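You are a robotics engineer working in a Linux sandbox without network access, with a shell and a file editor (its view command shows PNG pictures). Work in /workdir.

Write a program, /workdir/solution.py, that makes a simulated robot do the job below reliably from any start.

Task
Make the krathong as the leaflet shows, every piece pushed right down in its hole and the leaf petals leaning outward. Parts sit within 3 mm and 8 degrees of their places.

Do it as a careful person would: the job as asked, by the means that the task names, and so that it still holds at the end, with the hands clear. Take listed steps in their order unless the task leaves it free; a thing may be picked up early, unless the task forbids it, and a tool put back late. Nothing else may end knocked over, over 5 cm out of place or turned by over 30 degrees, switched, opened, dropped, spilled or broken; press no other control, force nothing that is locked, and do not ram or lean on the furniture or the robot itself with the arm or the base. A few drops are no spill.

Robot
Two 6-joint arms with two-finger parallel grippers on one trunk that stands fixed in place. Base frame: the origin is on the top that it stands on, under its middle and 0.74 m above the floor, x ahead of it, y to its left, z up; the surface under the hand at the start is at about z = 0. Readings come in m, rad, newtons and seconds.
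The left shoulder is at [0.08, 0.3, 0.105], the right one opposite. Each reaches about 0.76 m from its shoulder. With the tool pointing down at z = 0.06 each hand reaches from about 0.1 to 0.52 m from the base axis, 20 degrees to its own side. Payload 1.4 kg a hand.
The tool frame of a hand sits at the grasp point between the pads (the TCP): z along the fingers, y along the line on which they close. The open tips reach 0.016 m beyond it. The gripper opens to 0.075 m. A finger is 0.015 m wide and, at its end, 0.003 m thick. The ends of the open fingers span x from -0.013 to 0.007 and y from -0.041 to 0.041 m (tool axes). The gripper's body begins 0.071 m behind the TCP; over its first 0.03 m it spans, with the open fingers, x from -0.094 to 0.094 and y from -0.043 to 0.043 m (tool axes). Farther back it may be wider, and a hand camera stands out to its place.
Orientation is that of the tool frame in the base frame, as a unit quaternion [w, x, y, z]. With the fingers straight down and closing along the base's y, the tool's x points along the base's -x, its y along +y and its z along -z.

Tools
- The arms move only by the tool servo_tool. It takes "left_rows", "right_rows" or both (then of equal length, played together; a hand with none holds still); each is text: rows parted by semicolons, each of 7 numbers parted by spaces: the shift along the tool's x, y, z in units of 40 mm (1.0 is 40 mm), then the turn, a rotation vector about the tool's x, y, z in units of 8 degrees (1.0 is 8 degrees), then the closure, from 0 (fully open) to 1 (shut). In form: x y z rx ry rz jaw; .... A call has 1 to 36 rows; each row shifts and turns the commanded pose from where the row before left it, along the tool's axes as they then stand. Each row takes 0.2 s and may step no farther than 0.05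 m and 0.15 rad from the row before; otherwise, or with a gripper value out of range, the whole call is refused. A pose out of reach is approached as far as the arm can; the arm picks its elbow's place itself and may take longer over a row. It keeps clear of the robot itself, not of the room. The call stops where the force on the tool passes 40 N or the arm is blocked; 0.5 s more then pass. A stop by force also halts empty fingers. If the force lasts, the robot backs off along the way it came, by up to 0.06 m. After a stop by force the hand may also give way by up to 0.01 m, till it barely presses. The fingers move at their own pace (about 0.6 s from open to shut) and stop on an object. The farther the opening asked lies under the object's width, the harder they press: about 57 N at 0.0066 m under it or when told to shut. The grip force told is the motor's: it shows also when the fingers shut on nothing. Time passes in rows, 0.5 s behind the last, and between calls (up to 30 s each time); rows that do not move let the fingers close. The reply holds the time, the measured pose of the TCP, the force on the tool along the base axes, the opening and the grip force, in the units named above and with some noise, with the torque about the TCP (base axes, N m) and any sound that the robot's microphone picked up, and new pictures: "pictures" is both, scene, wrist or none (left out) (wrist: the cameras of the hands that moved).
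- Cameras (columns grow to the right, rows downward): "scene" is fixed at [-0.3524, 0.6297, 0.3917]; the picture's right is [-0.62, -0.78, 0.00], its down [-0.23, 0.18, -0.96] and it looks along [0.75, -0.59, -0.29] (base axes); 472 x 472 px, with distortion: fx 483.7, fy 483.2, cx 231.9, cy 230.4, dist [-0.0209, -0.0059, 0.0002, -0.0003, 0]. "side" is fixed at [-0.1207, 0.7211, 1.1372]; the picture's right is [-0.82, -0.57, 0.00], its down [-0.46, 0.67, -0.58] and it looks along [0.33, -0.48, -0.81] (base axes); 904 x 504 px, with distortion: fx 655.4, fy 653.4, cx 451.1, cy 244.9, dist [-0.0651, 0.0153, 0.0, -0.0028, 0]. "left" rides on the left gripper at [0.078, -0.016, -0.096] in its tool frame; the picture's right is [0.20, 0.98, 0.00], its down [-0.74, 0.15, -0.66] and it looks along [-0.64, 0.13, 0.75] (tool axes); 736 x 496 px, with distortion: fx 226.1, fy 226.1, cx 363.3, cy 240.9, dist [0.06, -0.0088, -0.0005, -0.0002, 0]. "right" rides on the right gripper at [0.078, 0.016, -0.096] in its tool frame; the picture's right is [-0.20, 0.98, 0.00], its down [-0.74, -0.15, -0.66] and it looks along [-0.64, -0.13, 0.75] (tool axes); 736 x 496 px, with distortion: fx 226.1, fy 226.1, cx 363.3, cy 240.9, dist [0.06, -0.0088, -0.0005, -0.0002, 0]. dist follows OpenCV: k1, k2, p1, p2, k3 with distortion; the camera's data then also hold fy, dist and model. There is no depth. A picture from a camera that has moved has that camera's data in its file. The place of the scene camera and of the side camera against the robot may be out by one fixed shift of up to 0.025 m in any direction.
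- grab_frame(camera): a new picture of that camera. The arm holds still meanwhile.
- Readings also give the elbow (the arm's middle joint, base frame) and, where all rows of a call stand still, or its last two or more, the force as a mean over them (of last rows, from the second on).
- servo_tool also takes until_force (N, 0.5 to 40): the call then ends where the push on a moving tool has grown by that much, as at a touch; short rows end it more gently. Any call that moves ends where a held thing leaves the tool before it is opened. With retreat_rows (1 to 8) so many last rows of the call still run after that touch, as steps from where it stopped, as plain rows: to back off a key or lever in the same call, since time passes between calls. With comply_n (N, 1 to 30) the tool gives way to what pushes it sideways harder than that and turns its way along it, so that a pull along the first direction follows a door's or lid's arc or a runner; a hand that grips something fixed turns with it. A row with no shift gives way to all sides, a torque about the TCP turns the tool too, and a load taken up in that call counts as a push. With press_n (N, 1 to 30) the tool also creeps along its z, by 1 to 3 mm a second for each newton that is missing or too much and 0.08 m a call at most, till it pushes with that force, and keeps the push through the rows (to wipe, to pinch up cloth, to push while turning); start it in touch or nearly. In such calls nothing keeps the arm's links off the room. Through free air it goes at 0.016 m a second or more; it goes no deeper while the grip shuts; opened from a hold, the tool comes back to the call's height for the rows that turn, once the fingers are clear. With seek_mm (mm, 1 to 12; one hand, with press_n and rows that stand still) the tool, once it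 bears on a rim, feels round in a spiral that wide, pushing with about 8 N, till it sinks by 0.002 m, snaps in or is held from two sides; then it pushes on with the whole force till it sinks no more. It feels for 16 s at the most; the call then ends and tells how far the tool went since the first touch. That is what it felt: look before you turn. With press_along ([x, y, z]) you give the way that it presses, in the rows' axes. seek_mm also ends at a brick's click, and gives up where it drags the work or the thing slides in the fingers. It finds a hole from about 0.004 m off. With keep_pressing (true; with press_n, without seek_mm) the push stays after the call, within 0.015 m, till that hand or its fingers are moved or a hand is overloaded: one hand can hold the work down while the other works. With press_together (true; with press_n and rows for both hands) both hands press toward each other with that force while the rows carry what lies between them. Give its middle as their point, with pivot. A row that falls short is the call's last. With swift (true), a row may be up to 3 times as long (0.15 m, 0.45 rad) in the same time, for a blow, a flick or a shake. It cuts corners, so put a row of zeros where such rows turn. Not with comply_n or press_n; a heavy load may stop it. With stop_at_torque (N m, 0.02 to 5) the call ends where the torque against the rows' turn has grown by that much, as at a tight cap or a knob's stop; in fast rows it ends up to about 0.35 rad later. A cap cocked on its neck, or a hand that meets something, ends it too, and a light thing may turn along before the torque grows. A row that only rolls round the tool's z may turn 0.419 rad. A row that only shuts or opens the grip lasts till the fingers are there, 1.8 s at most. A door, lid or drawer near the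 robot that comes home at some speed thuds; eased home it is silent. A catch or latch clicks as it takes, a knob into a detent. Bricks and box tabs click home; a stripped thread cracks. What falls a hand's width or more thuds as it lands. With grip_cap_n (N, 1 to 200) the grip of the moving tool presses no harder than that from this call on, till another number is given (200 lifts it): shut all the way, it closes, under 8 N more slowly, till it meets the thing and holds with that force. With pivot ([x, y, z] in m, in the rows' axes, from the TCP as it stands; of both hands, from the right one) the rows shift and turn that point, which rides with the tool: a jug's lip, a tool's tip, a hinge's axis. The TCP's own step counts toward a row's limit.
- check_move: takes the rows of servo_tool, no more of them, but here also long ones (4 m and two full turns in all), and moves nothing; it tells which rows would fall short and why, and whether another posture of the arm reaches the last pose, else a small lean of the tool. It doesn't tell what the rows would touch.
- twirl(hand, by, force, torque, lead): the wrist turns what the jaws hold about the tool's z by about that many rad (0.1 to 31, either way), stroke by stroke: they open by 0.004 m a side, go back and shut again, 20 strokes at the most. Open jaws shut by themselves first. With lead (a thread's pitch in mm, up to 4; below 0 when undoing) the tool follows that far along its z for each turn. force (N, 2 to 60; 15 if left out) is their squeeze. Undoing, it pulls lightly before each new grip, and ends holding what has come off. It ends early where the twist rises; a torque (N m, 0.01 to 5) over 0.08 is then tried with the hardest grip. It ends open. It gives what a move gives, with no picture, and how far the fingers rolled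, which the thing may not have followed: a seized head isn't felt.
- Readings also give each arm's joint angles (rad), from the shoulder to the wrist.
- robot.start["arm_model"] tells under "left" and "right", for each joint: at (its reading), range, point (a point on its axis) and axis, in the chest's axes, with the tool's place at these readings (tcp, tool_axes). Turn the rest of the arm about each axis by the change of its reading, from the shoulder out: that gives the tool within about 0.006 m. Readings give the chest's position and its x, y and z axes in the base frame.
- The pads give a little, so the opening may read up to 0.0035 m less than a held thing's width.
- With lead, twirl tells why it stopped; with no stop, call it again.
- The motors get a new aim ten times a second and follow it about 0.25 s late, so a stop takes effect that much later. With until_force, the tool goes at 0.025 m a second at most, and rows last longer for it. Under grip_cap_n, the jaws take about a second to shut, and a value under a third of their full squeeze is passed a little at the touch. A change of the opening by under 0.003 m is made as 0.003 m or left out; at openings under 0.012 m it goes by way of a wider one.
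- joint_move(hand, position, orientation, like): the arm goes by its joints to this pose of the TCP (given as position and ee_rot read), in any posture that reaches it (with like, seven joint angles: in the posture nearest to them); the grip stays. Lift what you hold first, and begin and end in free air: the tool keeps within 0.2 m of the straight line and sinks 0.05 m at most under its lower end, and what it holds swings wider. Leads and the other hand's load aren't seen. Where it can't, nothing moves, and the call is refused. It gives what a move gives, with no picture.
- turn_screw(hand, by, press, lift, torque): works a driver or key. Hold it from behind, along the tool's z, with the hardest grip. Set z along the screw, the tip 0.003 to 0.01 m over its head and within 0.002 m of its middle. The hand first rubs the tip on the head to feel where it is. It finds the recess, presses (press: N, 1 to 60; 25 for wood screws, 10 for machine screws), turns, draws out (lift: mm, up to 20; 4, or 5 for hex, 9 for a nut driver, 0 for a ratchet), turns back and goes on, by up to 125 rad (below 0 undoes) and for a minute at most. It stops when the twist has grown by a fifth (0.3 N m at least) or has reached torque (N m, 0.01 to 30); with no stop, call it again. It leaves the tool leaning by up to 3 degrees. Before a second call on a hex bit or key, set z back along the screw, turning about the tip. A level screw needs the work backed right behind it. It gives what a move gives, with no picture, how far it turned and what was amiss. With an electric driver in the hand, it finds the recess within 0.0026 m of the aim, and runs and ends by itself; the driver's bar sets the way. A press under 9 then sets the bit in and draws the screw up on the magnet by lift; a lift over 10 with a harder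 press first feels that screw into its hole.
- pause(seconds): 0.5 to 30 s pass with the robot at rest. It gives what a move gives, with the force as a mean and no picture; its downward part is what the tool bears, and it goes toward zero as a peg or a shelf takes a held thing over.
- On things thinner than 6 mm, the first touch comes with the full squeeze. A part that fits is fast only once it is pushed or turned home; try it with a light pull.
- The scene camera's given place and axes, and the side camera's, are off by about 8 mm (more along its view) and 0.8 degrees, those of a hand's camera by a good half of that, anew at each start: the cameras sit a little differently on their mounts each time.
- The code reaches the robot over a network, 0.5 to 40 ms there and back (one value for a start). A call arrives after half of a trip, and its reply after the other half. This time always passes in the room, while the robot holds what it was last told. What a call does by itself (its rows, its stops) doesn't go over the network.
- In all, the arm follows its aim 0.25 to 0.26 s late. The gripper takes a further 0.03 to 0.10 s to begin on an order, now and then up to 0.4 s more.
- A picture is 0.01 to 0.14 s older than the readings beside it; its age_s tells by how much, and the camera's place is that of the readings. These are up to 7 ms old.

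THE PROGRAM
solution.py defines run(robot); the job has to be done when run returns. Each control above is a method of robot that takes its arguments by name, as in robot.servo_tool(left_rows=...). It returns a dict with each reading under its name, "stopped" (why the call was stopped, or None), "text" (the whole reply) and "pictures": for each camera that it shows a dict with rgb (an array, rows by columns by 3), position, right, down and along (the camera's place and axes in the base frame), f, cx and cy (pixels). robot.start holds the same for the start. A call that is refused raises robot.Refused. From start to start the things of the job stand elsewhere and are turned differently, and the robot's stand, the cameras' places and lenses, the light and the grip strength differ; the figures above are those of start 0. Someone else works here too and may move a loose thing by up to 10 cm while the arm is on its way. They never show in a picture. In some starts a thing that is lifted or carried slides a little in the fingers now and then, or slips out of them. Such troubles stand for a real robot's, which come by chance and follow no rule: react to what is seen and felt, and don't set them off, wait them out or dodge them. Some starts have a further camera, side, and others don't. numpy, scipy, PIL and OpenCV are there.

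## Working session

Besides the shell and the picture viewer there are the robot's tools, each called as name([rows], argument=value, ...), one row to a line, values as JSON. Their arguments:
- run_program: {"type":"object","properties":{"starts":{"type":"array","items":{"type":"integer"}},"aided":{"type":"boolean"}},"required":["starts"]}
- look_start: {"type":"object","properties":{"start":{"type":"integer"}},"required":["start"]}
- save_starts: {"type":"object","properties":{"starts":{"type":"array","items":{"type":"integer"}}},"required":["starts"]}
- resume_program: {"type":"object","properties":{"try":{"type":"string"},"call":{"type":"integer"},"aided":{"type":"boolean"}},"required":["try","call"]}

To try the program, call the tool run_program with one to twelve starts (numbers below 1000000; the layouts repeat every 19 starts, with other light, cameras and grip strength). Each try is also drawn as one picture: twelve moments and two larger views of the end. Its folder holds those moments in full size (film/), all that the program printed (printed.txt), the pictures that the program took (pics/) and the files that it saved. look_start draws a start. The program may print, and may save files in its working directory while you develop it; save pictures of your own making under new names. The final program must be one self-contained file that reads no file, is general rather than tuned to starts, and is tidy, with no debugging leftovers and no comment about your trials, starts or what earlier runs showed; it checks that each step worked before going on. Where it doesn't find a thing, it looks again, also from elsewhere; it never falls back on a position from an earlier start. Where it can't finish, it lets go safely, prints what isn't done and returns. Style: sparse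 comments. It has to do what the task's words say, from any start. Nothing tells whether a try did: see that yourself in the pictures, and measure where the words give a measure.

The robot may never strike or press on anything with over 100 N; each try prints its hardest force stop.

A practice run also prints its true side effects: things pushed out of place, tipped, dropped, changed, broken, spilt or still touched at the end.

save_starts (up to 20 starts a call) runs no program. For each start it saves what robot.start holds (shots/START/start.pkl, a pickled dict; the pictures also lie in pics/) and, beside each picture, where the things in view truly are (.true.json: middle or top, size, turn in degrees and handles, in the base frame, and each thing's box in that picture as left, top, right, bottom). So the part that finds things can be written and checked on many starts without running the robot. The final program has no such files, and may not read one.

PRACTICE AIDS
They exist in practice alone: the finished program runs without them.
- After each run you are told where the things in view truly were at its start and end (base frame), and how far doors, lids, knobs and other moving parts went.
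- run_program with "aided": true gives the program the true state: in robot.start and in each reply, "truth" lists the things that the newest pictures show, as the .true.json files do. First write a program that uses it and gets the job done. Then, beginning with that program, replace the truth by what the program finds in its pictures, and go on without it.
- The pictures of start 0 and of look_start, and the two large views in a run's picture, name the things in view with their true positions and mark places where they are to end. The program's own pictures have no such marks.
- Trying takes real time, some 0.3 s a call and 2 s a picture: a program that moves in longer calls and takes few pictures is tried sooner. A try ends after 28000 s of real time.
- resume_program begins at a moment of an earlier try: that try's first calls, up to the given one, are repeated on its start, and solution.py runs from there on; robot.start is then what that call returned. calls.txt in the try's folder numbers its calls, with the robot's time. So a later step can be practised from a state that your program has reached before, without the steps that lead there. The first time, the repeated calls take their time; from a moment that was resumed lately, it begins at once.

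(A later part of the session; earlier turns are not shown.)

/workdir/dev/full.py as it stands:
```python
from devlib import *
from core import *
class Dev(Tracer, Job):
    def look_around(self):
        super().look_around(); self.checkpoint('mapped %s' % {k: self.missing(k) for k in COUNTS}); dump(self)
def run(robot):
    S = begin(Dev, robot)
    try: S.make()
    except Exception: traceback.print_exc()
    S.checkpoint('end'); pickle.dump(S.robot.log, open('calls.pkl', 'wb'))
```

```bash
cd /workdir && ./mk.sh dev/full.py && cat dev/devlib.py && cat tmp/dg.py
```

```text
v31001751
"""Practice-only helpers: plain dumps of what the program saw."""
import pickle, time, traceback, cv2, numpy as np
import core as C
np.set_printoptions(precision=2, suppress=True, linewidth=170)
def png(rgb): return cv2.imencode('.png', np.ascontiguousarray(rgb), [cv2.IMWRITE_PNG_COMPRESSION, 1])[1]
def plain_start(start):
    s = dict(start); s['pictures'] = {h: dict(start['pictures'][h]) for h in ('left', 'right')}
    return s
class Recorder:
    """Mixin: notes every picture with both arms' readings."""
    def look(self, arm, *a):
        view = super().look(arm, *a)
        view.note = dict(hand=arm.hand, q={a.hand: a.q for a in self.arms}, width={a.hand: a.width for a in self.arms})
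        self.__dict__.setdefault('shots', []).append(dict(view.note, png=png(view.rgb)))
        return view
def state(S):
    """The map as plain data."""
    return dict(start=plain_start(S.robot.start), error={a.hand: a.error for a in S.arms}, gains={a.hand: a.gains for a in S.arms},
                mount={a.hand: a.given_mount for a in S.arms},
                base=S.base.T if S.base else None, racks=[r.T for r in S.racks], backdrop=[(b.shape.points, b.T) for b in S.backdrop],
                loose=[(p.kind, p.T, p.quality, p.upright) for p in S.loose], seated={k: (p.kind, p.node.T) for k, p in S.seated.items()},
                held={a.hand: a.held and (a.held.kind, a.held.node.T) for a in S.arms},
                q={a.hand: a.q for a in S.arms}, aim={a.hand: a.aim for a in S.arms}, asked={a.hand: a.asked for a in S.arms},
                extra={k: getattr(S, k) for k in getattr(S, 'KEEP', ())}, lag={a.hand: (a.drift, a.lead) for a in S.arms})
def set_state(S, d):
    for a in S.arms:
        a.error, a.gains, a.given_mount = d['error'][a.hand], d['gains'][a.hand], d['mount'][a.hand]
        a.q, a.aim, a.asked = d['q'][a.hand], d['aim'][a.hand], d['asked'][a.hand]
        if d['lag'][a.hand] is not None: a.drift, a.lead = d['lag'][a.hand]
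    S.base = C.Holder(C.base_shape(tuple(sorted(d['seated']))), C.HOLES, d['base']); S.unseen = []
    S.racks = [C.Holder(C.rack_shape(s), C.rack_holes(s), T) for s, T in zip(C.SIDE, d['racks'])]
    S.backdrop = [C.Thing(C.Shape([C.Solid(P)]), T) for P, T in d['backdrop']]; S.loose = []; S.backdrop[0] = C.post(d['backdrop'][0][0][:, 1].min())
    for kind, T, quality, upright in d['loose']:
        S.loose.append(C.Piece(kind, T)); S.loose[-1].quality, S.loose[-1].upright = quality, upright
    for k, (kind, T) in d['seated'].items():
        S.seated[k] = C.Piece(kind, T); S.seated[k].node.parent = S.base.node
    for p in S.loose: p.node.cover = np.diag(np.repeat([5e-4, .02], 3) ** 2)
    for k, v in d['extra'].items(): setattr(S, k, v)
def dump(S, name='map.pkl'):
    pickle.dump(dict(state(S), shots=S.shots, surveyed=len(S.views)), open(name, 'wb'))
def replay(S, s):
    for a in S.arms: a.q, a.width = s['q'][a.hand], s['width'][a.hand]
    a = getattr(S, s['hand']); o = S.other(a)
    return C.View(a, cv2.imdecode(s['png'], 1), a.blockers(3) + o.blockers())
def restore(path, cls=None, views=True):
    d = pickle.load(open(path, 'rb'))
    class R: start = d['start']
    S = (cls or C.Scout)(R()); set_state(S, d); S.shots = d['shots']
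    if views:
        V = [replay(S, s) for s in d['shots']]; S.views, S.later = V[:d['surveyed']], V[d['surveyed']:]
    for a in S.arms: a.q, a.width = d['q'][a.hand], d['asked'][a.hand]
    return S
class Logged:
    """Wraps the robot: keeps every reply, prints the stops."""
    def __init__(self, robot):
        self.robot, self.start, self.Refused, self.log = robot, robot.start, robot.Refused, []
    def __getattr__(self, name):
        def call(**k):
            r = getattr(self.robot, name)(**k)
            self.log.append((name, k, {a: b for a, b in r.items() if a not in ('pictures', 'text')}))
            why = r.get('stopped') or next((v for a, v in r.items() if 'out of reach' in a), None)
            if why:
                h = 'left' if 'left_rows' in k else 'right'
                print('  call', len(self.log), h, str(why)[:90], np.delete(r[h + '_joint angles'], 2), np.round(r[h + '_ft_force']))
            return r
        return call
def crop(view, things, t, half=.05, n=240, gamma=.7, others=None):
    Cm = view.camera(); d = np.asarray(t) - Cm[:3, 3]; R = C.frame(d, np.cross(d, C.EZ + [1e-3, 0, 0])); g = np.linspace(-half, half, n); X_, Y_ = np.meshgrid(g, g)
    W = np.asarray(t) + X_[..., None] * R[:, 0] + Y_[..., None] * R[:, 1]
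    im = cv2.remap(np.ascontiguousarray((view.rgb * view.arm.gains)[..., ::-1]).astype(np.float32), view.pixel(W).astype(np.float32), None, cv2.INTER_CUBIC)
    im = (255 * (im.clip(0, 255) / 255.) ** gamma).astype(np.uint8); ff = C.norm(d) * (n - 1) / 2 / half
    for tg in things:
        m = C.match(view, tg, others or things, 2)
        if m is None: continue
        p = (C.apply(tg.T, m.P) - Cm[:3, 3]) @ R; uv = p[:, :2] / p[:, 2:] * ff + (n - 1) / 2
        for u, w, e in zip(uv, m.weight, m.miss):
            if np.abs(u).max() < 3000: cv2.circle(im, (int(round(u[0] * 16)), int(round(u[1] * 16))), 12, (255, 255, 0) if w > .3 and abs(e) < 1.2 else (0, 0, 255), -1, cv2.LINE_AA, 4)
    return im
def six(T): x = C.untwist(T); return '[%.1f %.1f %.1f|%.1f %.1f %.1f]' % (*x[:3] * 1e3, *np.degrees(x[3:]))
class Tracer(Recorder):
    """Mixin: a log of the steps in log.txt, crops of every fit in fits/, and a state to resume from at each step."""
    base_calls = 0
    def calls(self): return self.base_calls + len(self.robot.log)
    def say(self, *a):
        with open('log.txt', 'a') as f: print('%d' % self.calls(), *a, file=f)
    def checkpoint(self, what):
        import os; os.makedirs('states', exist_ok=True)
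        if self.robot.log and self.robot.log[-1][0] != 'servo_tool': self.play(self.left, [self.left.aim])
        pickle.dump(dict(state(self), calls=self.calls()), open('states/%04d.pkl' % self.calls(), 'wb')); self.say('==', what, '(%.0f s)' % (time.time() - self.t0))
    quiet = False
    def fix(self, arms, pieces, holders=()):
        before = [p.node.T for p in pieces]; seen = super().fix(arms, pieces, holders)
        seen.drawn = [*holders, *(self.seated.values() if self.base in holders else ()), *pieces]
        if pieces and not self.quiet: self.note(seen, pieces[0], before[0])
        return seen
    def gone(self, matches, holder):
        out = super().gone(matches, holder); a = C.agreement(matches, holder, ['dark', 'light']); self.share = 'sh%.2f/%d' % a
        if holder is self.base and self.seated:
            b = np.array([C.agreement(matches, p, ['green', 'yellow']) for p in self.seated.values()]); self.share += ',%.2f/%d' % (b[:, 0] @ b[:, 1] / max(b[:, 1].sum(), 1), b[:, 1].sum())
        if out: self.say('  gone', self.holders().index(holder), self.share)
        return out
    share = ''
    def note(self, seen, p, before):
        import os; os.makedirs('fits', exist_ok=True)
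        at = C.apply(p.T, [0, 0, .015 if p.kind != 'incense' else .03])
        for v in seen.views:
            im = crop(v, seen.drawn, at, .055 if p.kind == 'petal' else .045, others=seen.others); cv2.putText(im, '%d%s q%.2f' % (self.calls(), v.arm.hand[0], p.quality), (2, 12), 0, .45, (255, 255, 255))
            cv2.imwrite('fits/%04d%s.jpg' % (self.calls(), v.arm.hand[0]), im, [cv2.IMWRITE_JPEG_QUALITY, 92])
        k = getattr(self, 'target', None); holder = [a for a in self.arms if a.held is p]
        self.say('  fix', p.kind[:3], 'q%.2f' % p.quality, 'moved', six(C.inv(before) @ p.node.T), 'dr', *['%.1f' % (1e3 * C.norm(v.node.T[:3, 3] - v.node.prior[:3, 3])) for v in seen.views],
                 *(['hole', '%.1f|%.1f' % tuple(np.multiply(C.off_place(p.kind, C.inv(self.hole(k)) @ p.T), [1e3, 1 / C.DEG])), 'tip', np.round(1e3 * C.apply(C.inv(self.hole(k)) @ p.T, C.TIP), 1), 's%.2f' % (1e3 * C.tip_doubt(p)[0])] if k is not None else []),
                 *['w%.1f f%.1f l%d' % (a.width * 1e3, a.squeeze, C.lean(p.node.T) / C.DEG) for a in holder], self.share); self.share = ''
    def pick(self, plan):
        self.checkpoint('pick %s %s tilt %d by %s  lean %d risk %.1f cost %.1f' % (plan.piece.kind, plan.piece.centre.round(3), np.degrees(np.arccos(plan.piece.T[2, 2].clip(-1, 1))), plan.arm.hand,
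                        C.lean(C.inv(plan.G)) / C.DEG, plan.risk, plan.cost))
        return super().pick(plan)
    def close(self, arm, *a):
        n = len(self.robot.log); ok = super().close(arm, *a)
        self.say('  closed', a[0].kind, ok, *['%s%.1f/%.1f' % (c[0][0], c[2][arm.hand + '_grip_width'] * 1e3, c[2][arm.hand + '_gripper_force']) for c in self.robot.log[n:]]); return ok
    def attempted(self, step, *a):
        def wrapped(*a):
            try: return step(*a)
            except C.Setback as why:
                tb = traceback.extract_tb(why.__traceback__); self.say('!! SETBACK', why, '<', ' '.join(f.name for f in tb[1:] if 'devlib' not in f.filename)); raise
            except Exception:
                self.say('!!!! BUG', traceback.format_exc()[-600:].replace('\n', ' | ')); raise C.Setback('bug')
        import io, contextlib
        with contextlib.redirect_stdout(io.StringIO()) as out: ok = super().attempted(wrapped, *a)
        for line in out.getvalue().split('\n'):
            if line.startswith('  call'): self.say(line)
        return ok
    def look_closer(self, spot, *a, **k):
        super().look_closer(spot, *a, **k); self.say('  closer', spot.round(3), a, [(p.kind[:3], '%.2f' % p.quality, int(np.degrees(np.arccos(p.T[2, 2].clip(-1, 1))))) for p in self.loose if C.norm((p.centre - spot)[:2]) < .13])
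    def look_again(self, *a):
        self.checkpoint('look again'); super().look_again(*a); self.say('  missing', {k: self.missing(k) for k in C.COUNTS})
    def seat(self, piece, k):
        super().seat(piece, k); self.say('++ SEATED', k, piece.kind)
    def suspects(self, views, holes, unseen):
        out = super().suspects(views, holes, unseen)
        for k in holes:
            p = self.seated[k]; m = [x for x in (C.match(v, p, self.things(), 1.5) for v in views) if x]
            self.say('  fix-seated' if k not in out else '  suspect', k, 'q%.2f n%d' % (C.quality(m, p), C.agreement(m, p)[1]), six(C.inv(C.HOLES[k][1]) @ p.node.T))
        return out
    def inspect(self, holes):
        if holes: self.checkpoint('inspect %s' % (holes if len(holes) < 5 else len(holes)))
        return super().inspect(holes)
    def shove(self, plan):
        self.checkpoint('shove %s by %s to %s cost %.1f' % (plan.piece.centre.round(3), plan.arm.hand, plan.end[:2, 3].round(3), plan.cost)); return super().shove(plan)
    def trace_base(self, views):
        T = self.base.T; super().trace_base(views); self.say('  base moved', six(C.inv(T) @ self.base.T))
    def set_in(self, arm, k, *a):
        self.checkpoint('set %s in %d by %s lean %d' % (arm.held.kind, k, arm.hand, C.lean(arm.held.node.T) / C.DEG)); self.target = k
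        try: return super().set_in(arm, k, *a)
        finally: self.target = None
    def upright(self, arm, plan):
        self.checkpoint('upright %s by %s lean %d swing %d cost %.1f at %s' % (arm.held.kind, arm.hand, C.lean(arm.held.node.T) / C.DEG, plan.swing / C.DEG, plan.cost, arm.tool(plan.q)[:3, 3].round(2)))
        super().upright(arm, plan); T = arm.held.node.T; self.say('  lean now %d hold %.1f' % (C.lean(T) / C.DEG, 1e3 * C.in_pads(C.apply(T, C.GRIPS[arm.held.kind].line)).max()))
    def lay_down(self, arm, *a):
        self.checkpoint('lay down %s by %s' % (arm.held.kind, arm.hand)); return super().lay_down(arm, *a)
    def check_hold(self, arm, *a, **k):
        before = arm.held.node.T; self.quiet = True
        try: seen = super().check_hold(arm, *a, **k)
        finally: self.quiet = False
        self.note(seen, arm.held, before); return seen
def begin(cls, robot, path=None):
    """A job on this robot, from the start or from a saved state."""
    if not path:
        S = cls(Logged(robot))
    else:
        d = pickle.load(open(path, 'rb')); now = robot.start; L = Logged(robot); L.start = d['start']; S = cls(L); set_state(S, d)
        S.base_calls = d.get('calls', 0)
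        for a in S.arms:
            a.read(now); h = d['held'][a.hand]
            if h:
                a.held = C.Piece(h[0], h[1]); g = C.GRIPS[h[0]]; a.held.quality = .6
                a.held.shape = C.piece_shape(h[0], round(min(a.width / g.width, 1), 2) if h[0] not in C.STICKS else 1.); a.held.node.cover = np.diag(np.repeat([1e-3, .04], 3) ** 2)
    S.t0 = time.time(); return S
def true_names(S):
    """Practice only: the simulator's numbering of the mapped pieces."""
    import sys; sys.path.insert(0, '/workdir/tmp'); from truth import start_truth
    soft = [p for p in S.loose if p.kind not in C.STICKS]; P = np.array([p.centre for p in soft])
    n = min(range(19), key=lambda n: C.cdist(P, [t['centre'] for t in start_truth(n)]).min(1).mean()); T = start_truth(n); names = {}
    for p in soft:
        same = [t for t in T if p.kind in t['name']]; k = C.cdist([p.centre], [t['centre'] for t in same]).argmin()
        names[p] = '%s%d@%s' % (p.kind, k + 1, np.round(same[k]['centre'][:2], 2))
    return n, names
"""Digest of a run's log: dg.py RUN [from to]"""
import sys,re
a,b=(int(sys.argv[2]),int(sys.argv[3])) if len(sys.argv)>2 else (0,1e9);line='';recent=[]
for s in open('/workdir/runs/%s/log.txt'%sys.argv[1]):
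    m=re.match(r'(\d+) +(.*)',s)
    if not m: continue
    n,t=int(m[1]),m[2]
    if not a<=n<=b or t.startswith('fix'): continue
    t=re.sub(r' \(\d+ s\)','',t);t=re.sub(r' +',' ',t)
    for x,y in (('marigold','mar'),('amaranth','ama'),('petal','pet'),('incense','inc'),('candle','can'),(' by left',' L'),(' by right',' R'),('== ',''),('SETBACK ',''),('work_on ',''),('carry_on ',''),(' tilt ',' t'),(' lean ',' l'),(' risk ',' r'),(' cost ',' c'),('closed ','cl '),('True ',''),("'",''),('++ SEATED','++')): t=t.replace(x,y)
    if t.startswith('closer'): t='closer '+t[t.index(') [')+2:]
    if t.startswith('cl '): t='cl '+t[7:]
    if t.startswith('mapped'): t=re.sub(r'np.int64|[()]','',t)
    key=re.sub(r'[-\d.]','',t)
    if key in recent[-2:] and key in recent[-4:-2] and not t.startswith(('pick','cl','++')): recent.append(key);line+='.';continue
    recent.append(key)
    if t.startswith('pick') or t.startswith('look again'): print(line);line=''
    line+=' |%d %s'%(n,t[:110])
print(line)
```

run_program(starts=[0,1,3,5,9,10,14,16])

```text
start 0: the program did not end by itself; ended at 1459 s after 820 calls; force stops 0; side effects: kr petal2 is still touched; picture: runs/036_start0/film.png
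truly, at the start (base frame, m): krathong base middle [0.363, 0.012, 0.02], turned -91.0 degrees; marigold flower middle [0.325, -0.245, 0.032], turned -85.0 degrees; marigold flower middle [0.27, -0.305, 0.035], turned -90.0 degrees; marigold flower middle [0.202, -0.343, 0.023], turned 17.0 degrees; globe amaranth flower middle [0.335, -0.129, 0.022], turned -157.0 degrees; globe amaranth flower middle [0.474, -0.338, 0.031], turned -66.0 degrees; globe amaranth flower middle [0.397, -0.434, 0.031], turned -14.0 degrees; folded leaf petal middle [0.141, 0.356, 0.004], turned 114.0 degrees; folded leaf petal middle [0.21, 0.261, 0.013], turned -178.0 degrees; folded leaf petal middle [0.216, 0.162, 0.016], turned -170.0 degrees; folded leaf petal middle [0.339, 0.382, 0.056], turned -87.0 degrees; folded leaf petal middle [0.343, 0.297, 0.056], turned -87.0 degrees; folded leaf petal middle [0.341, 0.155, 0.024], turned -12.0 degrees; folded leaf petal middle [0.424, 0.386, 0.056], turned -87.0 degrees; folded leaf petal middle [0.483, 0.322, 0.012], turned 141.0 degrees; folded leaf petal middle [0.38, 0.185, 0.016], turned -162.0 degrees
truly, at the end (base frame, m): krathong base middle [0.363, 0.012, 0.02], turned -91.0 degrees; marigold flower middle [0.387, -0.031, 0.046], turned 28.0 degrees; marigold flower middle [0.388, 0.054, 0.046], turned 21.0 degrees; marigold flower middle [0.314, 0.013, 0.046], turned 80.0 degrees; globe amaranth flower middle [0.335, -0.034, 0.045], turned -47.0 degrees; globe amaranth flower middle [0.417, 0.011, 0.045], turned -103.0 degrees; globe amaranth flower middle [0.337, 0.059, 0.045], turned -39.0 degrees; folded leaf petal middle [0.141, 0.356, 0.004], turned 114.0 degrees; folded leaf petal middle [0.429, -0.051, 0.094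], turned -133.0 degrees; folded leaf petal middle [0.38, 0.099, 0.067], turned -11.0 degrees; folded leaf petal middle [0.451, 0.01, 0.067], turned -92.0 degrees; folded leaf petal middle [0.377, -0.076, 0.067], turned -171.0 degrees; folded leaf petal middle [0.341, 0.155, 0.024], turned -12.0 degrees; folded leaf petal middle [0.28, -0.017, 0.067], turned 109.0 degrees; folded leaf petal middle [0.32, 0.089, 0.067], turned 28.0 degrees; folded leaf petal middle [0.38, 0.185, 0.016], turned -162.0 degrees

start 1: the program ran to its end; ended at 4122 s after 1747 calls; force stops 0; side effects: none; picture: runs/036_start1/film.png
truly, at the start (base frame, m): krathong base middle [0.36, -0.003, 0.02], turned -92.0 degrees; marigold flower middle [0.331, -0.378, 0.032], turned -66.0 degrees; marigold flower middle [0.197, -0.337, 0.023], turned 154.0 degrees; marigold flower middle [0.27, -0.385, 0.035], turned -90.0 degrees; globe amaranth flower middle [0.325, -0.158, 0.031], turned -146.0 degrees; globe amaranth flower middle [0.402, -0.448, 0.031], turned 93.0 degrees; globe amaranth flower middle [0.397, -0.266, 0.031], turned 49.0 degrees; folded leaf petal middle [0.213, 0.393, 0.014], turned 148.0 degrees; folded leaf petal middle [0.228, 0.296, 0.016], turned 40.0 degrees; folded leaf petal middle [0.277, 0.21, 0.056], turned -90.0 degrees; folded leaf petal middle [0.371, 0.452, 0.014], turned -59.0 degrees; folded leaf petal middle [0.394, 0.293, 0.016], turned -21.0 degrees; folded leaf petal middle [0.381, 0.139, 0.014], turned 149.0 degrees; folded leaf petal middle [0.481, 0.447, 0.016], turned -130.0 degrees; folded leaf petal middle [0.481, 0.303, 0.016], turned 4.0 degrees; folded leaf petal middle [0.441, 0.215, 0.033], turned 92.0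 degrees
truly, at the end (base frame, m): krathong base middle [0.361, -0.005, 0.02], turned -91.0 degrees; marigold flower middle [0.387, 0.037, 0.046], turned -21.0 degrees; marigold flower middle [0.312, -0.003, 0.046], turned -113.0 degrees; marigold flower middle [0.385, -0.047, 0.046], turned 85.0 degrees; globe amaranth flower middle [0.333, -0.051, 0.045], turned -165.0 degrees; globe amaranth flower middle [0.335, 0.043, 0.045], turned 153.0 degrees; globe amaranth flower middle [0.415, -0.006, 0.045], turned 30.0 degrees; folded leaf petal middle [0.428, -0.062, 0.067], turned -131.0 degrees; folded leaf petal middle [0.278, 0.028, 0.066], turned 69.0 degrees; folded leaf petal middle [0.375, -0.092, 0.067], turned -171.0 degrees; folded leaf petal middle [0.449, -0.006, 0.067], turned -91.0 degrees; folded leaf petal middle [0.315, -0.08, 0.067], turned 148.0 degrees; folded leaf petal middle [0.278, -0.033, 0.067], turned 110.0 degrees; folded leaf petal middle [0.378, 0.082, 0.067], turned -11.0 degrees; folded leaf petal middle [0.295, 0.025, 0.061], turned 31.0 degrees; folded leaf petal middle [0.318, 0.073, 0.067], turned 29.0 degrees
Not done: 1 of 9 petal holes are not filled

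start 3: the program ran to its end; ended at 2648 s after 1300 calls; force stops 0; side effects: none; picture: runs/036_start3/film.png
truly, at the start (base frame, m): krathong base middle [0.232, -0.065, 0.02], turned 66.0 degrees; marigold flower middle [0.341, -0.334, 0.023], turned 54.0 degrees; marigold flower middle [0.177, -0.365, 0.028], turned -94.0 degrees; marigold flower middle [0.15, -0.437, 0.023], turned 73.0 degrees; globe amaranth flower middle [0.339, -0.233, 0.031], turned 174.0 degrees; globe amaranth flower middle [0.345, -0.485, 0.031], turned 32.0 degrees; globe amaranth flower middle [0.242, -0.293, 0.031], turned 170.0 degrees; folded leaf petal middle [0.131, 0.362, 0.004], turned 26.0 degrees; folded leaf petal middle [0.177, 0.234, 0.016], turned 159.0 degrees; folded leaf petal middle [0.195, 0.084, 0.012], turned 48.0 degrees; folded leaf petal middle [0.353, 0.291, 0.023], turned -151.0 degrees; folded leaf petal middle [0.25, 0.233, 0.027], turned 90.0 degrees; folded leaf petal middle [0.287, 0.059, 0.008], turned 161.0 degrees; folded leaf petal middle [0.332, 0.26, 0.028], turned 102.0 degrees; folded leaf petal middle [0.43, 0.237, 0.016], turned -10.0 degrees; folded leaf petal middle [0.421, 0.164, 0.026], turned -98.0 degrees
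truly, at the end (base frame, m): krathong base middle [0.232, -0.065, 0.02], turned 66.0 degrees; marigold flower middle [0.227, -0.017, 0.046], turned 97.0 degrees; marigold flower middle [0.277, -0.085, 0.046], turned 157.0 degrees; marigold flower middle [0.193, -0.094, 0.046], turned 119.0 degrees; globe amaranth flower middle [0.238, -0.119, 0.045], turned -42.0 degrees; globe amaranth flower middle [0.182, -0.043, 0.045], turned 123.0 degrees; globe amaranth flower middle [0.276, -0.033, 0.045], turned -148.0 degrees; folded leaf petal middle [0.131, 0.362, 0.004], turned 26.0 degrees; folded leaf petal middle [0.296, -0.126, 0.067], turned -134.0 degrees; folded leaf petal middle [0.151, -0.03, 0.067], turned 66.0 degrees; folded leaf petal middle [0.32, -0.071, 0.067], turned -93.0 degrees; folded leaf petal middle [0.303, -0.013, 0.067], turned -54.0 degrees; folded leaf petal middle [0.193, 0.014, 0.067], turned 26.0 degrees; folded leaf petal middle [0.253, 0.021, 0.067], turned -14.0 degrees; folded leaf petal middle [0.183, -0.139, 0.067], turned 147.0 degrees; folded leaf petal middle [0.242, -0.153, 0.067], turned -174.0 degrees
Not done: 1 of 9 petal holes are not filled

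start 5: the program ran to its end; ended at 2990 s after 1865 calls; force stops 0; side effects: kr marigold1 broken; picture: runs/036_start5/film.png
truly, at the start (base frame, m): krathong base middle [0.278, -0.095, 0.02], turned -97.0 degrees; marigold flower middle [0.321, -0.561, 0.023], turned -98.0 degrees; marigold flower middle [0.124, -0.399, 0.023], turned -39.0 degrees; marigold flower middle [0.151, -0.499, 0.014], turned -21.0 degrees; globe amaranth flower middle [0.396, -0.303, 0.031], turned 76.0 degrees; globe amaranth flower middle [0.296, -0.256, 0.031], turned 96.0 degrees; globe amaranth flower middle [0.403, -0.424, 0.031], turned 104.0 degrees; folded leaf petal middle [0.181, 0.376, 0.004], turned 65.0 degrees; folded leaf petal middle [0.277, 0.195, 0.056], turned -90.0 degrees; folded leaf petal middle [0.277, 0.11, 0.056], turned -90.0 degrees; folded leaf petal middle [0.428, 0.356, 0.012], turned 46.0 degrees; folded leaf petal middle [0.389, 0.25, 0.025], turned 132.0 degrees; folded leaf petal middle [0.362, 0.11, 0.056], turned -90.0 degrees; folded leaf petal middle [0.48, 0.348, 0.016], turned -131.0 degrees; folded leaf petal middle [0.482, 0.196, 0.016], turned -14.0 degrees; folded leaf petal middle [0.447, 0.11, 0.056], turned -90.0 degrees
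truly, at the end (base frame, m): krathong base middle [0.278, -0.094, 0.02], turned -97.0 degrees; marigold flower middle [0.229, -0.088, 0.046], turned 41.0 degrees; marigold flower middle [0.297, -0.139, 0.046], turned -73.0 degrees; marigold flower middle [0.307, -0.055, 0.046], turned -14.0 degrees; globe amaranth flower middle [0.331, -0.1, 0.045], turned 61.0 degrees; globe amaranth flower middle [0.256, -0.044, 0.045], turned 83.0 degrees; globe amaranth flower middle [0.245, -0.137, 0.045], turned 32.0 degrees; folded leaf petal middle [0.303, -0.009, 0.067], turned -17.0 degrees; folded leaf petal middle [0.224, -0.165, 0.067], turned 143.0 degrees; folded leaf petal middle [0.338, -0.158, 0.067], turned -137.0 degrees; folded leaf petal middle [0.351, -0.046, 0.067], turned -57.0 degrees; folded leaf petal middle [0.199, -0.054, 0.067], turned 63.0 degrees; folded leaf petal middle [0.242, -0.013, 0.067], turned 23.0 degrees; folded leaf petal middle [0.191, -0.114, 0.067], turned 103.0 degrees; folded leaf petal middle [0.282, -0.182, 0.067], turned -177.0 degrees; folded leaf petal middle [0.365, -0.104, 0.067], turned -97.0 degrees
The krathong is made.

start 9: the program ran to its end; ended at 3633 s after 1690 calls; force stops 0; side effects: kr amaranth3 broken; picture: runs/036_start9/film.png
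truly, at the start (base frame, m): krathong base middle [0.355, -0.105, 0.02], turned -90.0 degrees; marigold flower middle [0.283, -0.277, 0.032], turned 169.0 degrees; marigold flower middle [0.27, -0.405, 0.035], turned -90.0 degrees; marigold flower middle [0.195, -0.472, 0.023], turned 48.0 degrees; globe amaranth flower middle [0.43, -0.242, 0.022], turned 45.0 degrees; globe amaranth flower middle [0.328, -0.533, 0.031], turned -89.0 degrees; globe amaranth flower middle [0.299, -0.338, 0.031], turned -83.0 degrees; folded leaf petal middle [0.221, 0.318, 0.016], turned -3.0 degrees; folded leaf petal middle [0.277, 0.195, 0.056], turned -90.0 degrees; folded leaf petal middle [0.277, 0.11, 0.056], turned -90.0 degrees; folded leaf petal middle [0.347, 0.32, 0.056], turned -131.0 degrees; folded leaf petal middle [0.362, 0.195, 0.056], turned -90.0 degrees; folded leaf petal middle [0.362, 0.11, 0.056], turned -90.0 degrees; folded leaf petal middle [0.438, 0.291, 0.033], turned -115.0 degrees; folded leaf petal middle [0.503, 0.201, 0.013], turned -146.0 degrees; folded leaf petal middle [0.384, 0.039, 0.014], turned 154.0 degrees
truly, at the end (base frame, m): krathong base middle [0.355, -0.105, 0.02], turned -90.0 degrees; marigold flower middle [0.379, -0.062, 0.046], turned -132.0 degrees; marigold flower middle [0.379, -0.147, 0.046], turned 134.0 degrees; marigold flower middle [0.306, -0.105, 0.046], turned 29.0 degrees; globe amaranth flower middle [0.328, -0.058, 0.045], turned 37.0 degrees; globe amaranth flower middle [0.328, -0.152, 0.045], turned 91.0 degrees; globe amaranth flower middle [0.243, -0.013, 0.008], turned -130.0 degrees; folded leaf petal middle [0.311, -0.181, 0.067], turned 150.0 degrees; folded leaf petal middle [0.443, -0.105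, 0.067], turned -90.0 degrees; folded leaf petal middle [0.423, -0.048, 0.067], turned -50.0 degrees; folded leaf petal middle [0.272, -0.074, 0.067], turned 70.0 degrees; folded leaf petal middle [0.37, -0.192, 0.067], turned -170.0 degrees; folded leaf petal middle [0.311, -0.028, 0.067], turned 30.0 degrees; folded leaf petal middle [0.423, -0.161, 0.067], turned -130.0 degrees; folded leaf petal middle [0.37, -0.018, 0.067], turned -10.0 degrees; folded leaf petal middle [0.272, -0.135, 0.067], turned 110.0 degrees
Not done: 1 of 3 amaranth holes are not filled

start 10: the program did not end by itself; ended at 2536 s after 1255 calls; force stops 0; side effects: kr incense2 is still touched; picture: runs/036_start10/film.png
truly, at the start (base frame, m): krathong base middle [0.328, 0.002, 0.02], turned 17.0 degrees; marigold flower middle [0.402, -0.386, 0.032], turned -173.0 degrees; marigold flower middle [0.228, -0.386, 0.032], turned -172.0 degrees; marigold flower middle [0.203, -0.285, 0.023], turned -160.0 degrees; globe amaranth flower middle [0.48, -0.139, 0.022], turned 179.0 degrees; globe amaranth flower middle [0.29, -0.42, 0.031], turned -27.0 degrees; globe amaranth flower middle [0.316, -0.23, 0.031], turned 178.0 degrees; folded leaf petal middle [0.226, 0.378, 0.013], turned -31.0 degrees; folded leaf petal middle [0.206, 0.25, 0.012], turned -42.0 degrees; folded leaf petal middle [0.234, 0.196, 0.016], turned 164.0 degrees; folded leaf petal middle [0.362, 0.38, 0.056], turned -90.0 degrees; folded leaf petal middle [0.362, 0.295, 0.056], turned -90.0 degrees; folded leaf petal middle [0.355, 0.207, 0.033], turned -96.0 degrees; folded leaf petal middle [0.497, 0.387, 0.015], turned -136.0 degrees; folded leaf petal middle [0.498,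 0.273, 0.014], turned -90.0 degrees; folded leaf petal middle [0.447, 0.21, 0.056], turned -90.0 degrees
truly, at the end (base frame, m): krathong base middle [0.328, 0.002, 0.02], turned 17.0 degrees; marigold flower middle [0.361, 0.038, 0.046], turned -114.0 degrees; marigold flower middle [0.28, 0.012, 0.046], turned -140.0 degrees; marigold flower middle [0.343, -0.045, 0.046], turned -14.0 degrees; globe amaranth flower middle [0.381, -0.01, 0.045], turned -19.0 degrees; globe amaranth flower middle [0.312, 0.054, 0.045], turned 31.0 degrees; globe amaranth flower middle [0.292, -0.038, 0.045], turned -113.0 degrees; folded leaf petal middle [0.407, 0.043, 0.067], turned -63.0 degrees; folded leaf petal middle [0.254, 0.05, 0.067], turned 57.0 degrees; folded leaf petal middle [0.415, -0.017, 0.067], turned -103.0 degrees; folded leaf petal middle [0.268, -0.063, 0.067], turned 137.0 degrees; folded leaf petal middle [0.362, 0.083, 0.067], turned -23.0 degrees; folded leaf petal middle [0.324, -0.086, 0.067], turned 177.0 degrees; folded leaf petal middle [0.302, 0.086, 0.067], turned 17.0 degrees; folded leaf petal middle [0.241, -0.009, 0.067], turned 97.0 degrees; folded leaf petal middle [0.382, -0.068, 0.067], turned -142.0 degrees

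start 14: the program ran to its end; ended at 3226 s after 1428 calls; force stops 0; side effects: none; picture: runs/036_start14/film.png
truly, at the start (base frame, m): krathong base middle [0.335, 0.081, 0.02], turned 101.0 degrees; marigold flower middle [0.388, -0.145, 0.032], turned -69.0 degrees; marigold flower middle [0.27, -0.205, 0.035], turned -90.0 degrees; marigold flower middle [0.123, -0.267, 0.014], turned 127.0 degrees; globe amaranth flower middle [0.374, -0.081, 0.031], turned 169.0 degrees; globe amaranth flower middle [0.472, -0.269, 0.031], turned -6.0 degrees; globe amaranth flower middle [0.389, -0.195, 0.019], turned 44.0 degrees; folded leaf petal middle [0.208, 0.526, 0.013], turned -8.0 degrees; folded leaf petal middle [0.134, 0.417, 0.004], turned 80.0 degrees; folded leaf petal middle [0.262, 0.238, 0.013], turned -159.0 degrees; folded leaf petal middle [0.41, 0.46, 0.027], turned -90.0 degrees; folded leaf petal middle [0.362, 0.395, 0.056], turned -90.0 degrees; folded leaf petal middle [0.362, 0.31, 0.056], turned -90.0 degrees; folded leaf petal middle [0.435, 0.549, 0.015], turned 81.0 degrees; folded leaf petal middle [0.447, 0.395, 0.056], turned -90.0 degrees; folded leaf petal middle [0.447, 0.31, 0.056], turned -90.0 degrees
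truly, at the end (base frame, m): krathong base middle [0.341, 0.079, 0.02], turned 106.0 degrees; marigold flower middle [0.306, 0.113, 0.046], turned 24.0 degrees; marigold flower middle [0.33, 0.032, 0.046], turned -170.0 degrees; marigold flower middle [0.388, 0.093, 0.046], turned 164.0 degrees; globe amaranth flower middle [0.29, 0.064, 0.045], turned -145.0 degrees; globe amaranth flower middle [0.38, 0.042, 0.045], turned 41.0 degrees; globe amaranth flower middle [0.354, 0.132, 0.045], turned 97.0 degrees; folded leaf petal middle [0.405, 0.018, 0.067], turned -134.0 degrees; folded leaf petal middle [0.261, 0.115, 0.067], turned 66.0 degrees; folded leaf petal middle [0.302, 0.158, 0.067], turned 26.0 degrees; folded leaf petal middle [0.412, 0.132, 0.067], turned -54.0 degrees; folded leaf petal middle [0.429, 0.074, 0.067], turned -94.0 degrees; folded leaf petal middle [0.351, -0.009, 0.067], turned -174.0 degrees; folded leaf petal middle [0.292, 0.006, 0.067], turned 145.0 degrees; folded leaf petal middle [0.257, 0.054, 0.067], turned 107.0 degrees; folded leaf petal middle [0.362, 0.165, 0.067], turned -14.0 degrees
Not done: 1 of 3 incense holes are not filled

start 16: the program ran to its end; ended at 3233 s after 1456 calls; force stops 0; side effects: none; picture: runs/036_start16/film.png
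truly, at the start (base frame, m): krathong base middle [0.315, -0.129, 0.02], turned -1.0 degrees; marigold flower middle [0.365, -0.536, 0.032], turned -15.0 degrees; marigold flower middle [0.114, -0.439, 0.023], turned -45.0 degrees; marigold flower middle [0.135, -0.507, 0.014], turned -164.0 degrees; globe amaranth flower middle [0.46, -0.164, 0.022], turned -117.0 degrees; globe amaranth flower middle [0.397, -0.436, 0.031], turned -162.0 degrees; globe amaranth flower middle [0.462, -0.545, 0.031], turned -8.0 degrees; folded leaf petal middle [0.226, 0.311, 0.02], turned -67.0 degrees; folded leaf petal middle [0.184, 0.145, 0.005], turned 165.0 degrees; folded leaf petal middle [0.273, 0.107, 0.056], turned -90.0 degrees; folded leaf petal middle [0.384, 0.334, 0.016], turned -158.0 degrees; folded leaf petal middle [0.368, 0.215, 0.032], turned 90.0 degrees; folded leaf petal middle [0.338, 0.042, 0.019], turned 158.0 degrees; folded leaf petal middle [0.507, 0.309, 0.01], turned -83.0 degrees; folded leaf petal middle [0.443, 0.192, 0.056], turned -90.0 degrees; folded leaf petal middle [0.446, -0.004, 0.004], turned -172.0 degrees
truly, at the end (base frame, m): krathong base middle [0.315, -0.129, 0.02], turned -1.0 degrees; marigold flower middle [0.273, -0.105, 0.046], turned 58.0 degrees; marigold flower middle [0.017, -0.458, 0.023], turned -71.0 degrees; marigold flower middle [0.314, -0.179, 0.046], turned 127.0 degrees; globe amaranth flower middle [0.268, -0.156, 0.045], turned -72.0 degrees; globe amaranth flower middle [0.316, -0.076, 0.045], turned 109.0 degrees; globe amaranth flower middle [0.361, -0.157, 0.045], turned -54.0 degrees; folded leaf petal middle [0.391, -0.175, 0.067], turned -121.0 degrees; folded leaf petal middle [0.284, -0.212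, 0.067], turned 160.0 degrees; folded leaf petal middle [0.238, -0.173, 0.067], turned 119.0 degrees; folded leaf petal middle [0.402, -0.115, 0.067], turned -81.0 degrees; folded leaf petal middle [0.259, -0.061, 0.067], turned 40.0 degrees; folded leaf petal middle [0.316, -0.041, 0.067], turned -1.0 degrees; folded leaf petal middle [0.228, -0.113, 0.067], turned 79.0 degrees; folded leaf petal middle [0.372, -0.063, 0.067], turned -41.0 degrees; folded leaf petal middle [0.344, -0.213, 0.067], turned -161.0 degrees
Not done: 1 of 3 marigold holes are not filled
```

```bash
cd /workdir && ls runs/036_start0 && tail -n 8 runs/036_start0/printed.txt && tail -n 8 runs/036_start10/printed.txt && tail -n 3 runs/036_start0/log.txt runs/036_start10/log.txt; free -m
```

```text
calls.txt
film
film.png
fits
log.txt
map.pkl
pics
printed.txt
solution.py
states
==> runs/036_start0/log.txt <==
805 == set petal in 14 by right lean 30 (1840 s)
812   fix pet q0.74 moved [-0.5 0.8 -0.3|0.7 0.6 -0.1] dr 1.2 hole 27.0|1.9 tip [ 1.1  2.  10.5] s0.65 w41.8 f2.4 l30 sh0.89/45,0.90/107
820   fix pet q0.76 moved [3.1 -0.8 1.3|-0.6 -3.5 -3.1] dr 1.4 0.4 hole 27.8|3.1 tip [ 5.3  1.1 10.9] s0.40 w41.8 f2.8 l31 sh0.93/67,0.89/193

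==> runs/036_start10/log.txt <==
1246 == set incense in 18 by right lean -14 (3264 s)
1250   fix inc q0.64 moved [5.9 -38.5 11.2|-29.4 -4.1 -1.3] dr 0.5 hole 61.6|29.7 tip [54.3  3.3 25.1] s0.95 w3.8 f6.8 l15 sh1.00/24,0.96/409
1255   fix inc q0.43 moved [0.0 0.3 1.1|-0.2 0.1 1.0] dr 0.7 0.6 hole 61.7|29.8 tip [53.9  3.7 25.6] s0.49 w3.8 f7.1 l15 sh1.00/24,0.85/633
               total        used        free      shared  buff/cache   available
Mem:            3984         334        3670          13         206        3650
Swap:              0           0           0
```

```bash
cd /workdir && python3 tmp/dg.py 036_start5
```

```text
 |118 mapped {mar: 1, ama: 0, pet: 0, can: 0, inc: 0}
 |118 pick mar [ 0.34 -0.55 0.02] t0 R l-11 r0.2 c0.5 |140 cl s29.9/0.5 p26.2/14.5 s29.7/2.1 |142 call 140 right stopped in row 1 (right hand): the held thing left the tool; the commanded pose is now the [-0. |143 set mar in 1 R l-9 |182 ++ 1 mar
 |186 pick mar [ 0.17 -0.49 0.01] t64 R l-41 r0.5 c1.3 |196 cl s30.8/4.8 p30.6/4.3 s30.6/4.0 |199 set mar in 0 R l-33 |243 ++ 0 mar
 |247 look again |304 closer [] |304 missing {mar: 1, ama: 0, pet: 0, can: 0, inc: 0} |304 !! no mar can be taken < work_on
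 |305 look again |361 closer [] |361 missing {mar: 1, ama: 0, pet: 0, can: 0, inc: 0} |361 !! no mar can be taken < work_on
 |362 look again |411 missing {mar: 0, ama: 0, pet: 0, can: 0, inc: 0}
 |411 pick mar [ 0.14 -0.39 0.02] t178 R l-145 r0.8 c4.6 |423 cl s33.8/1.4 p31.5/16.9 s29.4/6.5 |425 call 423 right stopped in row 1 (right hand): the held thing left the tool; the commanded pose is now the [-1. |426 lay down mar R |426 !! no place to lay the mar down < lay_down |426 lay down mar R |451 closer [(mar, 0.65, 58)]
 |452 pick mar [ 0.44 -0.16 0.01] t58 R l-69 r0.4 c2.2 |462 cl s32.4/9.8 p31.3/2.9 s31.3/4.3 |465 upright mar R l-71 swing -47 c1.7 at [ 0.46 -0.11 0.15] |497 lean now -42 hold 7.3 |498 set mar in 2 R l-42 |544 ++ 2 mar
 |552 pick ama [ 0.31 -0.25 0.03] t1 R l-13 r0.1 c0.4 |563 cl s21.9/7.7 p20.9/3.9 s20.9/3.4 |566 set ama in 5 R l-10 |569 !! row 18 (row 18: the arm would meet the robots body; short by 0.008 m and 0.035 rad) < set_in locate watch p |569 call 569 left row 18 (row 18: the arm would meet the robots body; short by 0.008 m and 0.035 rad) [ 1.57 -0.28 |569 set ama in 4 R l-10 |610 ++ 4 ama
 |619 pick ama [ 0.41 -0.29 0.03] t0 R l-17 r0.3 c0.6 |644 cl s23.2/0.6 p23.2/0.7 s23.2/0.6 s23.2/1.2 p23.2/1.1 s23.2/0.3 s23.2/0.7 p23.2/1.3 s23.2/1.0 |647 set ama in 3 R l-14 |687 ++ 3 ama
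 |696 pick ama [ 0.42 -0.41 0.03] t1 R l10 r0.4 c1.1 |706 cl s23.5/1.5 p23.5/0.9 s23.5/1.3 |713 set ama in 5 R l12 |783 ++ 5 ama
 |796 pick pet [0.29 0.12 0.06] t0 R l-25 r0.4 c3.3 |810 cl s43.0/5.3 p42.3/3.3 s42.3/3.4 |814 set pet in 14 R l-26 |832 ++ 14 pet
 |838 pick pet [0.37 0.12 0.06] t0 R l-31 r0.5 c3.6 |856 cl s42.1/0.4 p39.1/5.9 s39.1/5.5 |860 set pet in 9 R l-36 |895 ++ 9 pet
 |903 pick pet [0.28 0.2 0.06] t0 L l-29 r0.1 c3.8 |917 cl s40.5/6.4 p40.0/4.2 s40.0/4.7 |921 set pet in 12 L l-28 |969 ++ 12 pet
 |973 pick pet [0.46 0.12 0.06] t0 L l-33 r0.3 c4.2 |984 cl s42.8/1.6 p42.8/2.3 s42.8/2.1 |988 set pet in 6 L l-38 |1016 ++ 6 pet
 |1020 pick pet [0.39 0.26 0.02] t61 L l33 r0.8 c4.7 |1031 cl s43.2/1.7 p39.8/4.3 s39.8/4.4 |1034 upright pet L l33 swing 49 c1.4 at [0.44 0.23 0.13] |1050 lean now -10 hold 6.1 |1051 set pet in 10 L l-10 |1083 ++ 10 pet
 |1087 pick pet [0.18 0.39 0. ] t76 L l63 r0.7 c5.6 |1098 cl s42.6/2.1 p42.6/2.1 s42.6/2.1 |1101 upright pet L l63 swing 87 c1.9 at [0.43 0.05 0.19] |1117 lean now -35 hold 7.3 |1118 set pet in 8 L l-35 |1165 ++ 8 pet
 |1174 pick pet [0.48 0.36 0.02] t106 L l82 r0.8 c6.3 |1191 cl s40.7/3.7 p40.7/3.4 s40.7/3.9 |1194 upright pet L l84 swing 68 c1.1 at [0.33 0.11 0.11] |1211 lean now 14 hold 4.5 |1212 set pet in 11 L l14 |1265 ++ 11 pet
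 |1277 pick pet [0.49 0.2 0.02] t107 L l106 r1.6 c8.6 |1290 cl s43.0/2.2 p39.8/4.1 s39.8/4.9 |1293 lay down pet L |1310 closer [(pet, 0.80, 107)]
 |1311 pick pet [0.14 0.09 0.01] t107 R l83 r0.9 c4.7 |1327 cl s40.7/5.8 p40.3/4.1 s40.3/4.0 |1330 upright pet R l84 swing 60 c1.6 at [0.36 0.05 0.16] |1356 lean now 22 hold 8.4 |1357 set pet in 13 R l22 |1399 ++ 13 pet
 |1403 pick pet [0.43 0.37 0.01] t96 L l-92 r1.8 c8.6 |1417 cl s42.8/4.6 p42.3/2.7 s42.3/2.3 |1420 upright pet L l-91 swing -67 c1.9 at [0.44 0.02 0.16] |1446 !! the pet has left the fingers < upright check_hold |1467 closer [(pet, 0.88, 66)]
 |1467 pick pet [0.47 0.05 0.01] t66 R l-106 r0.7 c6.1 |1493 cl s41.4/3.3 p41.2/3.1 s41.2/3.3 |1500 upright pet R l-108 swing -84 c2.8 at [ 0.34 -0. 0.21] |1520 lean now -18 hold 9.0 |1521 set pet in 7 R l-18 |1568 ++ 7 pet
 |1577 pick can [ 0.45 -0.31 0.06] t0 R l-25 r0.1 c0.4 |1591 cl s12.4/12.6 p12.4/12.2 |1595 set can in 15 R l-29 |1617 ++ 15 can
 |1623 pick inc [ 0.45 -0.42 0.07] t3 R l-32 r0.1 c0.4 |1633 cl s4.4/9.3 p4.4/8.9 |1637 set inc in 16 R l-27 |1663 ++ 16 inc
 |1667 pick inc [ 0.45 -0.36 0.07] t1 R l-33 r0.1 c0.4 |1680 cl s4.1/8.7 p4.1/8.3 |1684 set inc in 17 R l-30 |1745 ++ 17 inc
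 |1754 pick inc [ 0.45 -0.48 0.07] t3 R l-32 r0.1 c0.4 |1765 cl s3.9/56.6 p4.4/8.7 |1769 set inc in 18 R l-34 |1829 ++ 18 inc |1838 inspect 19 |1865 end
```

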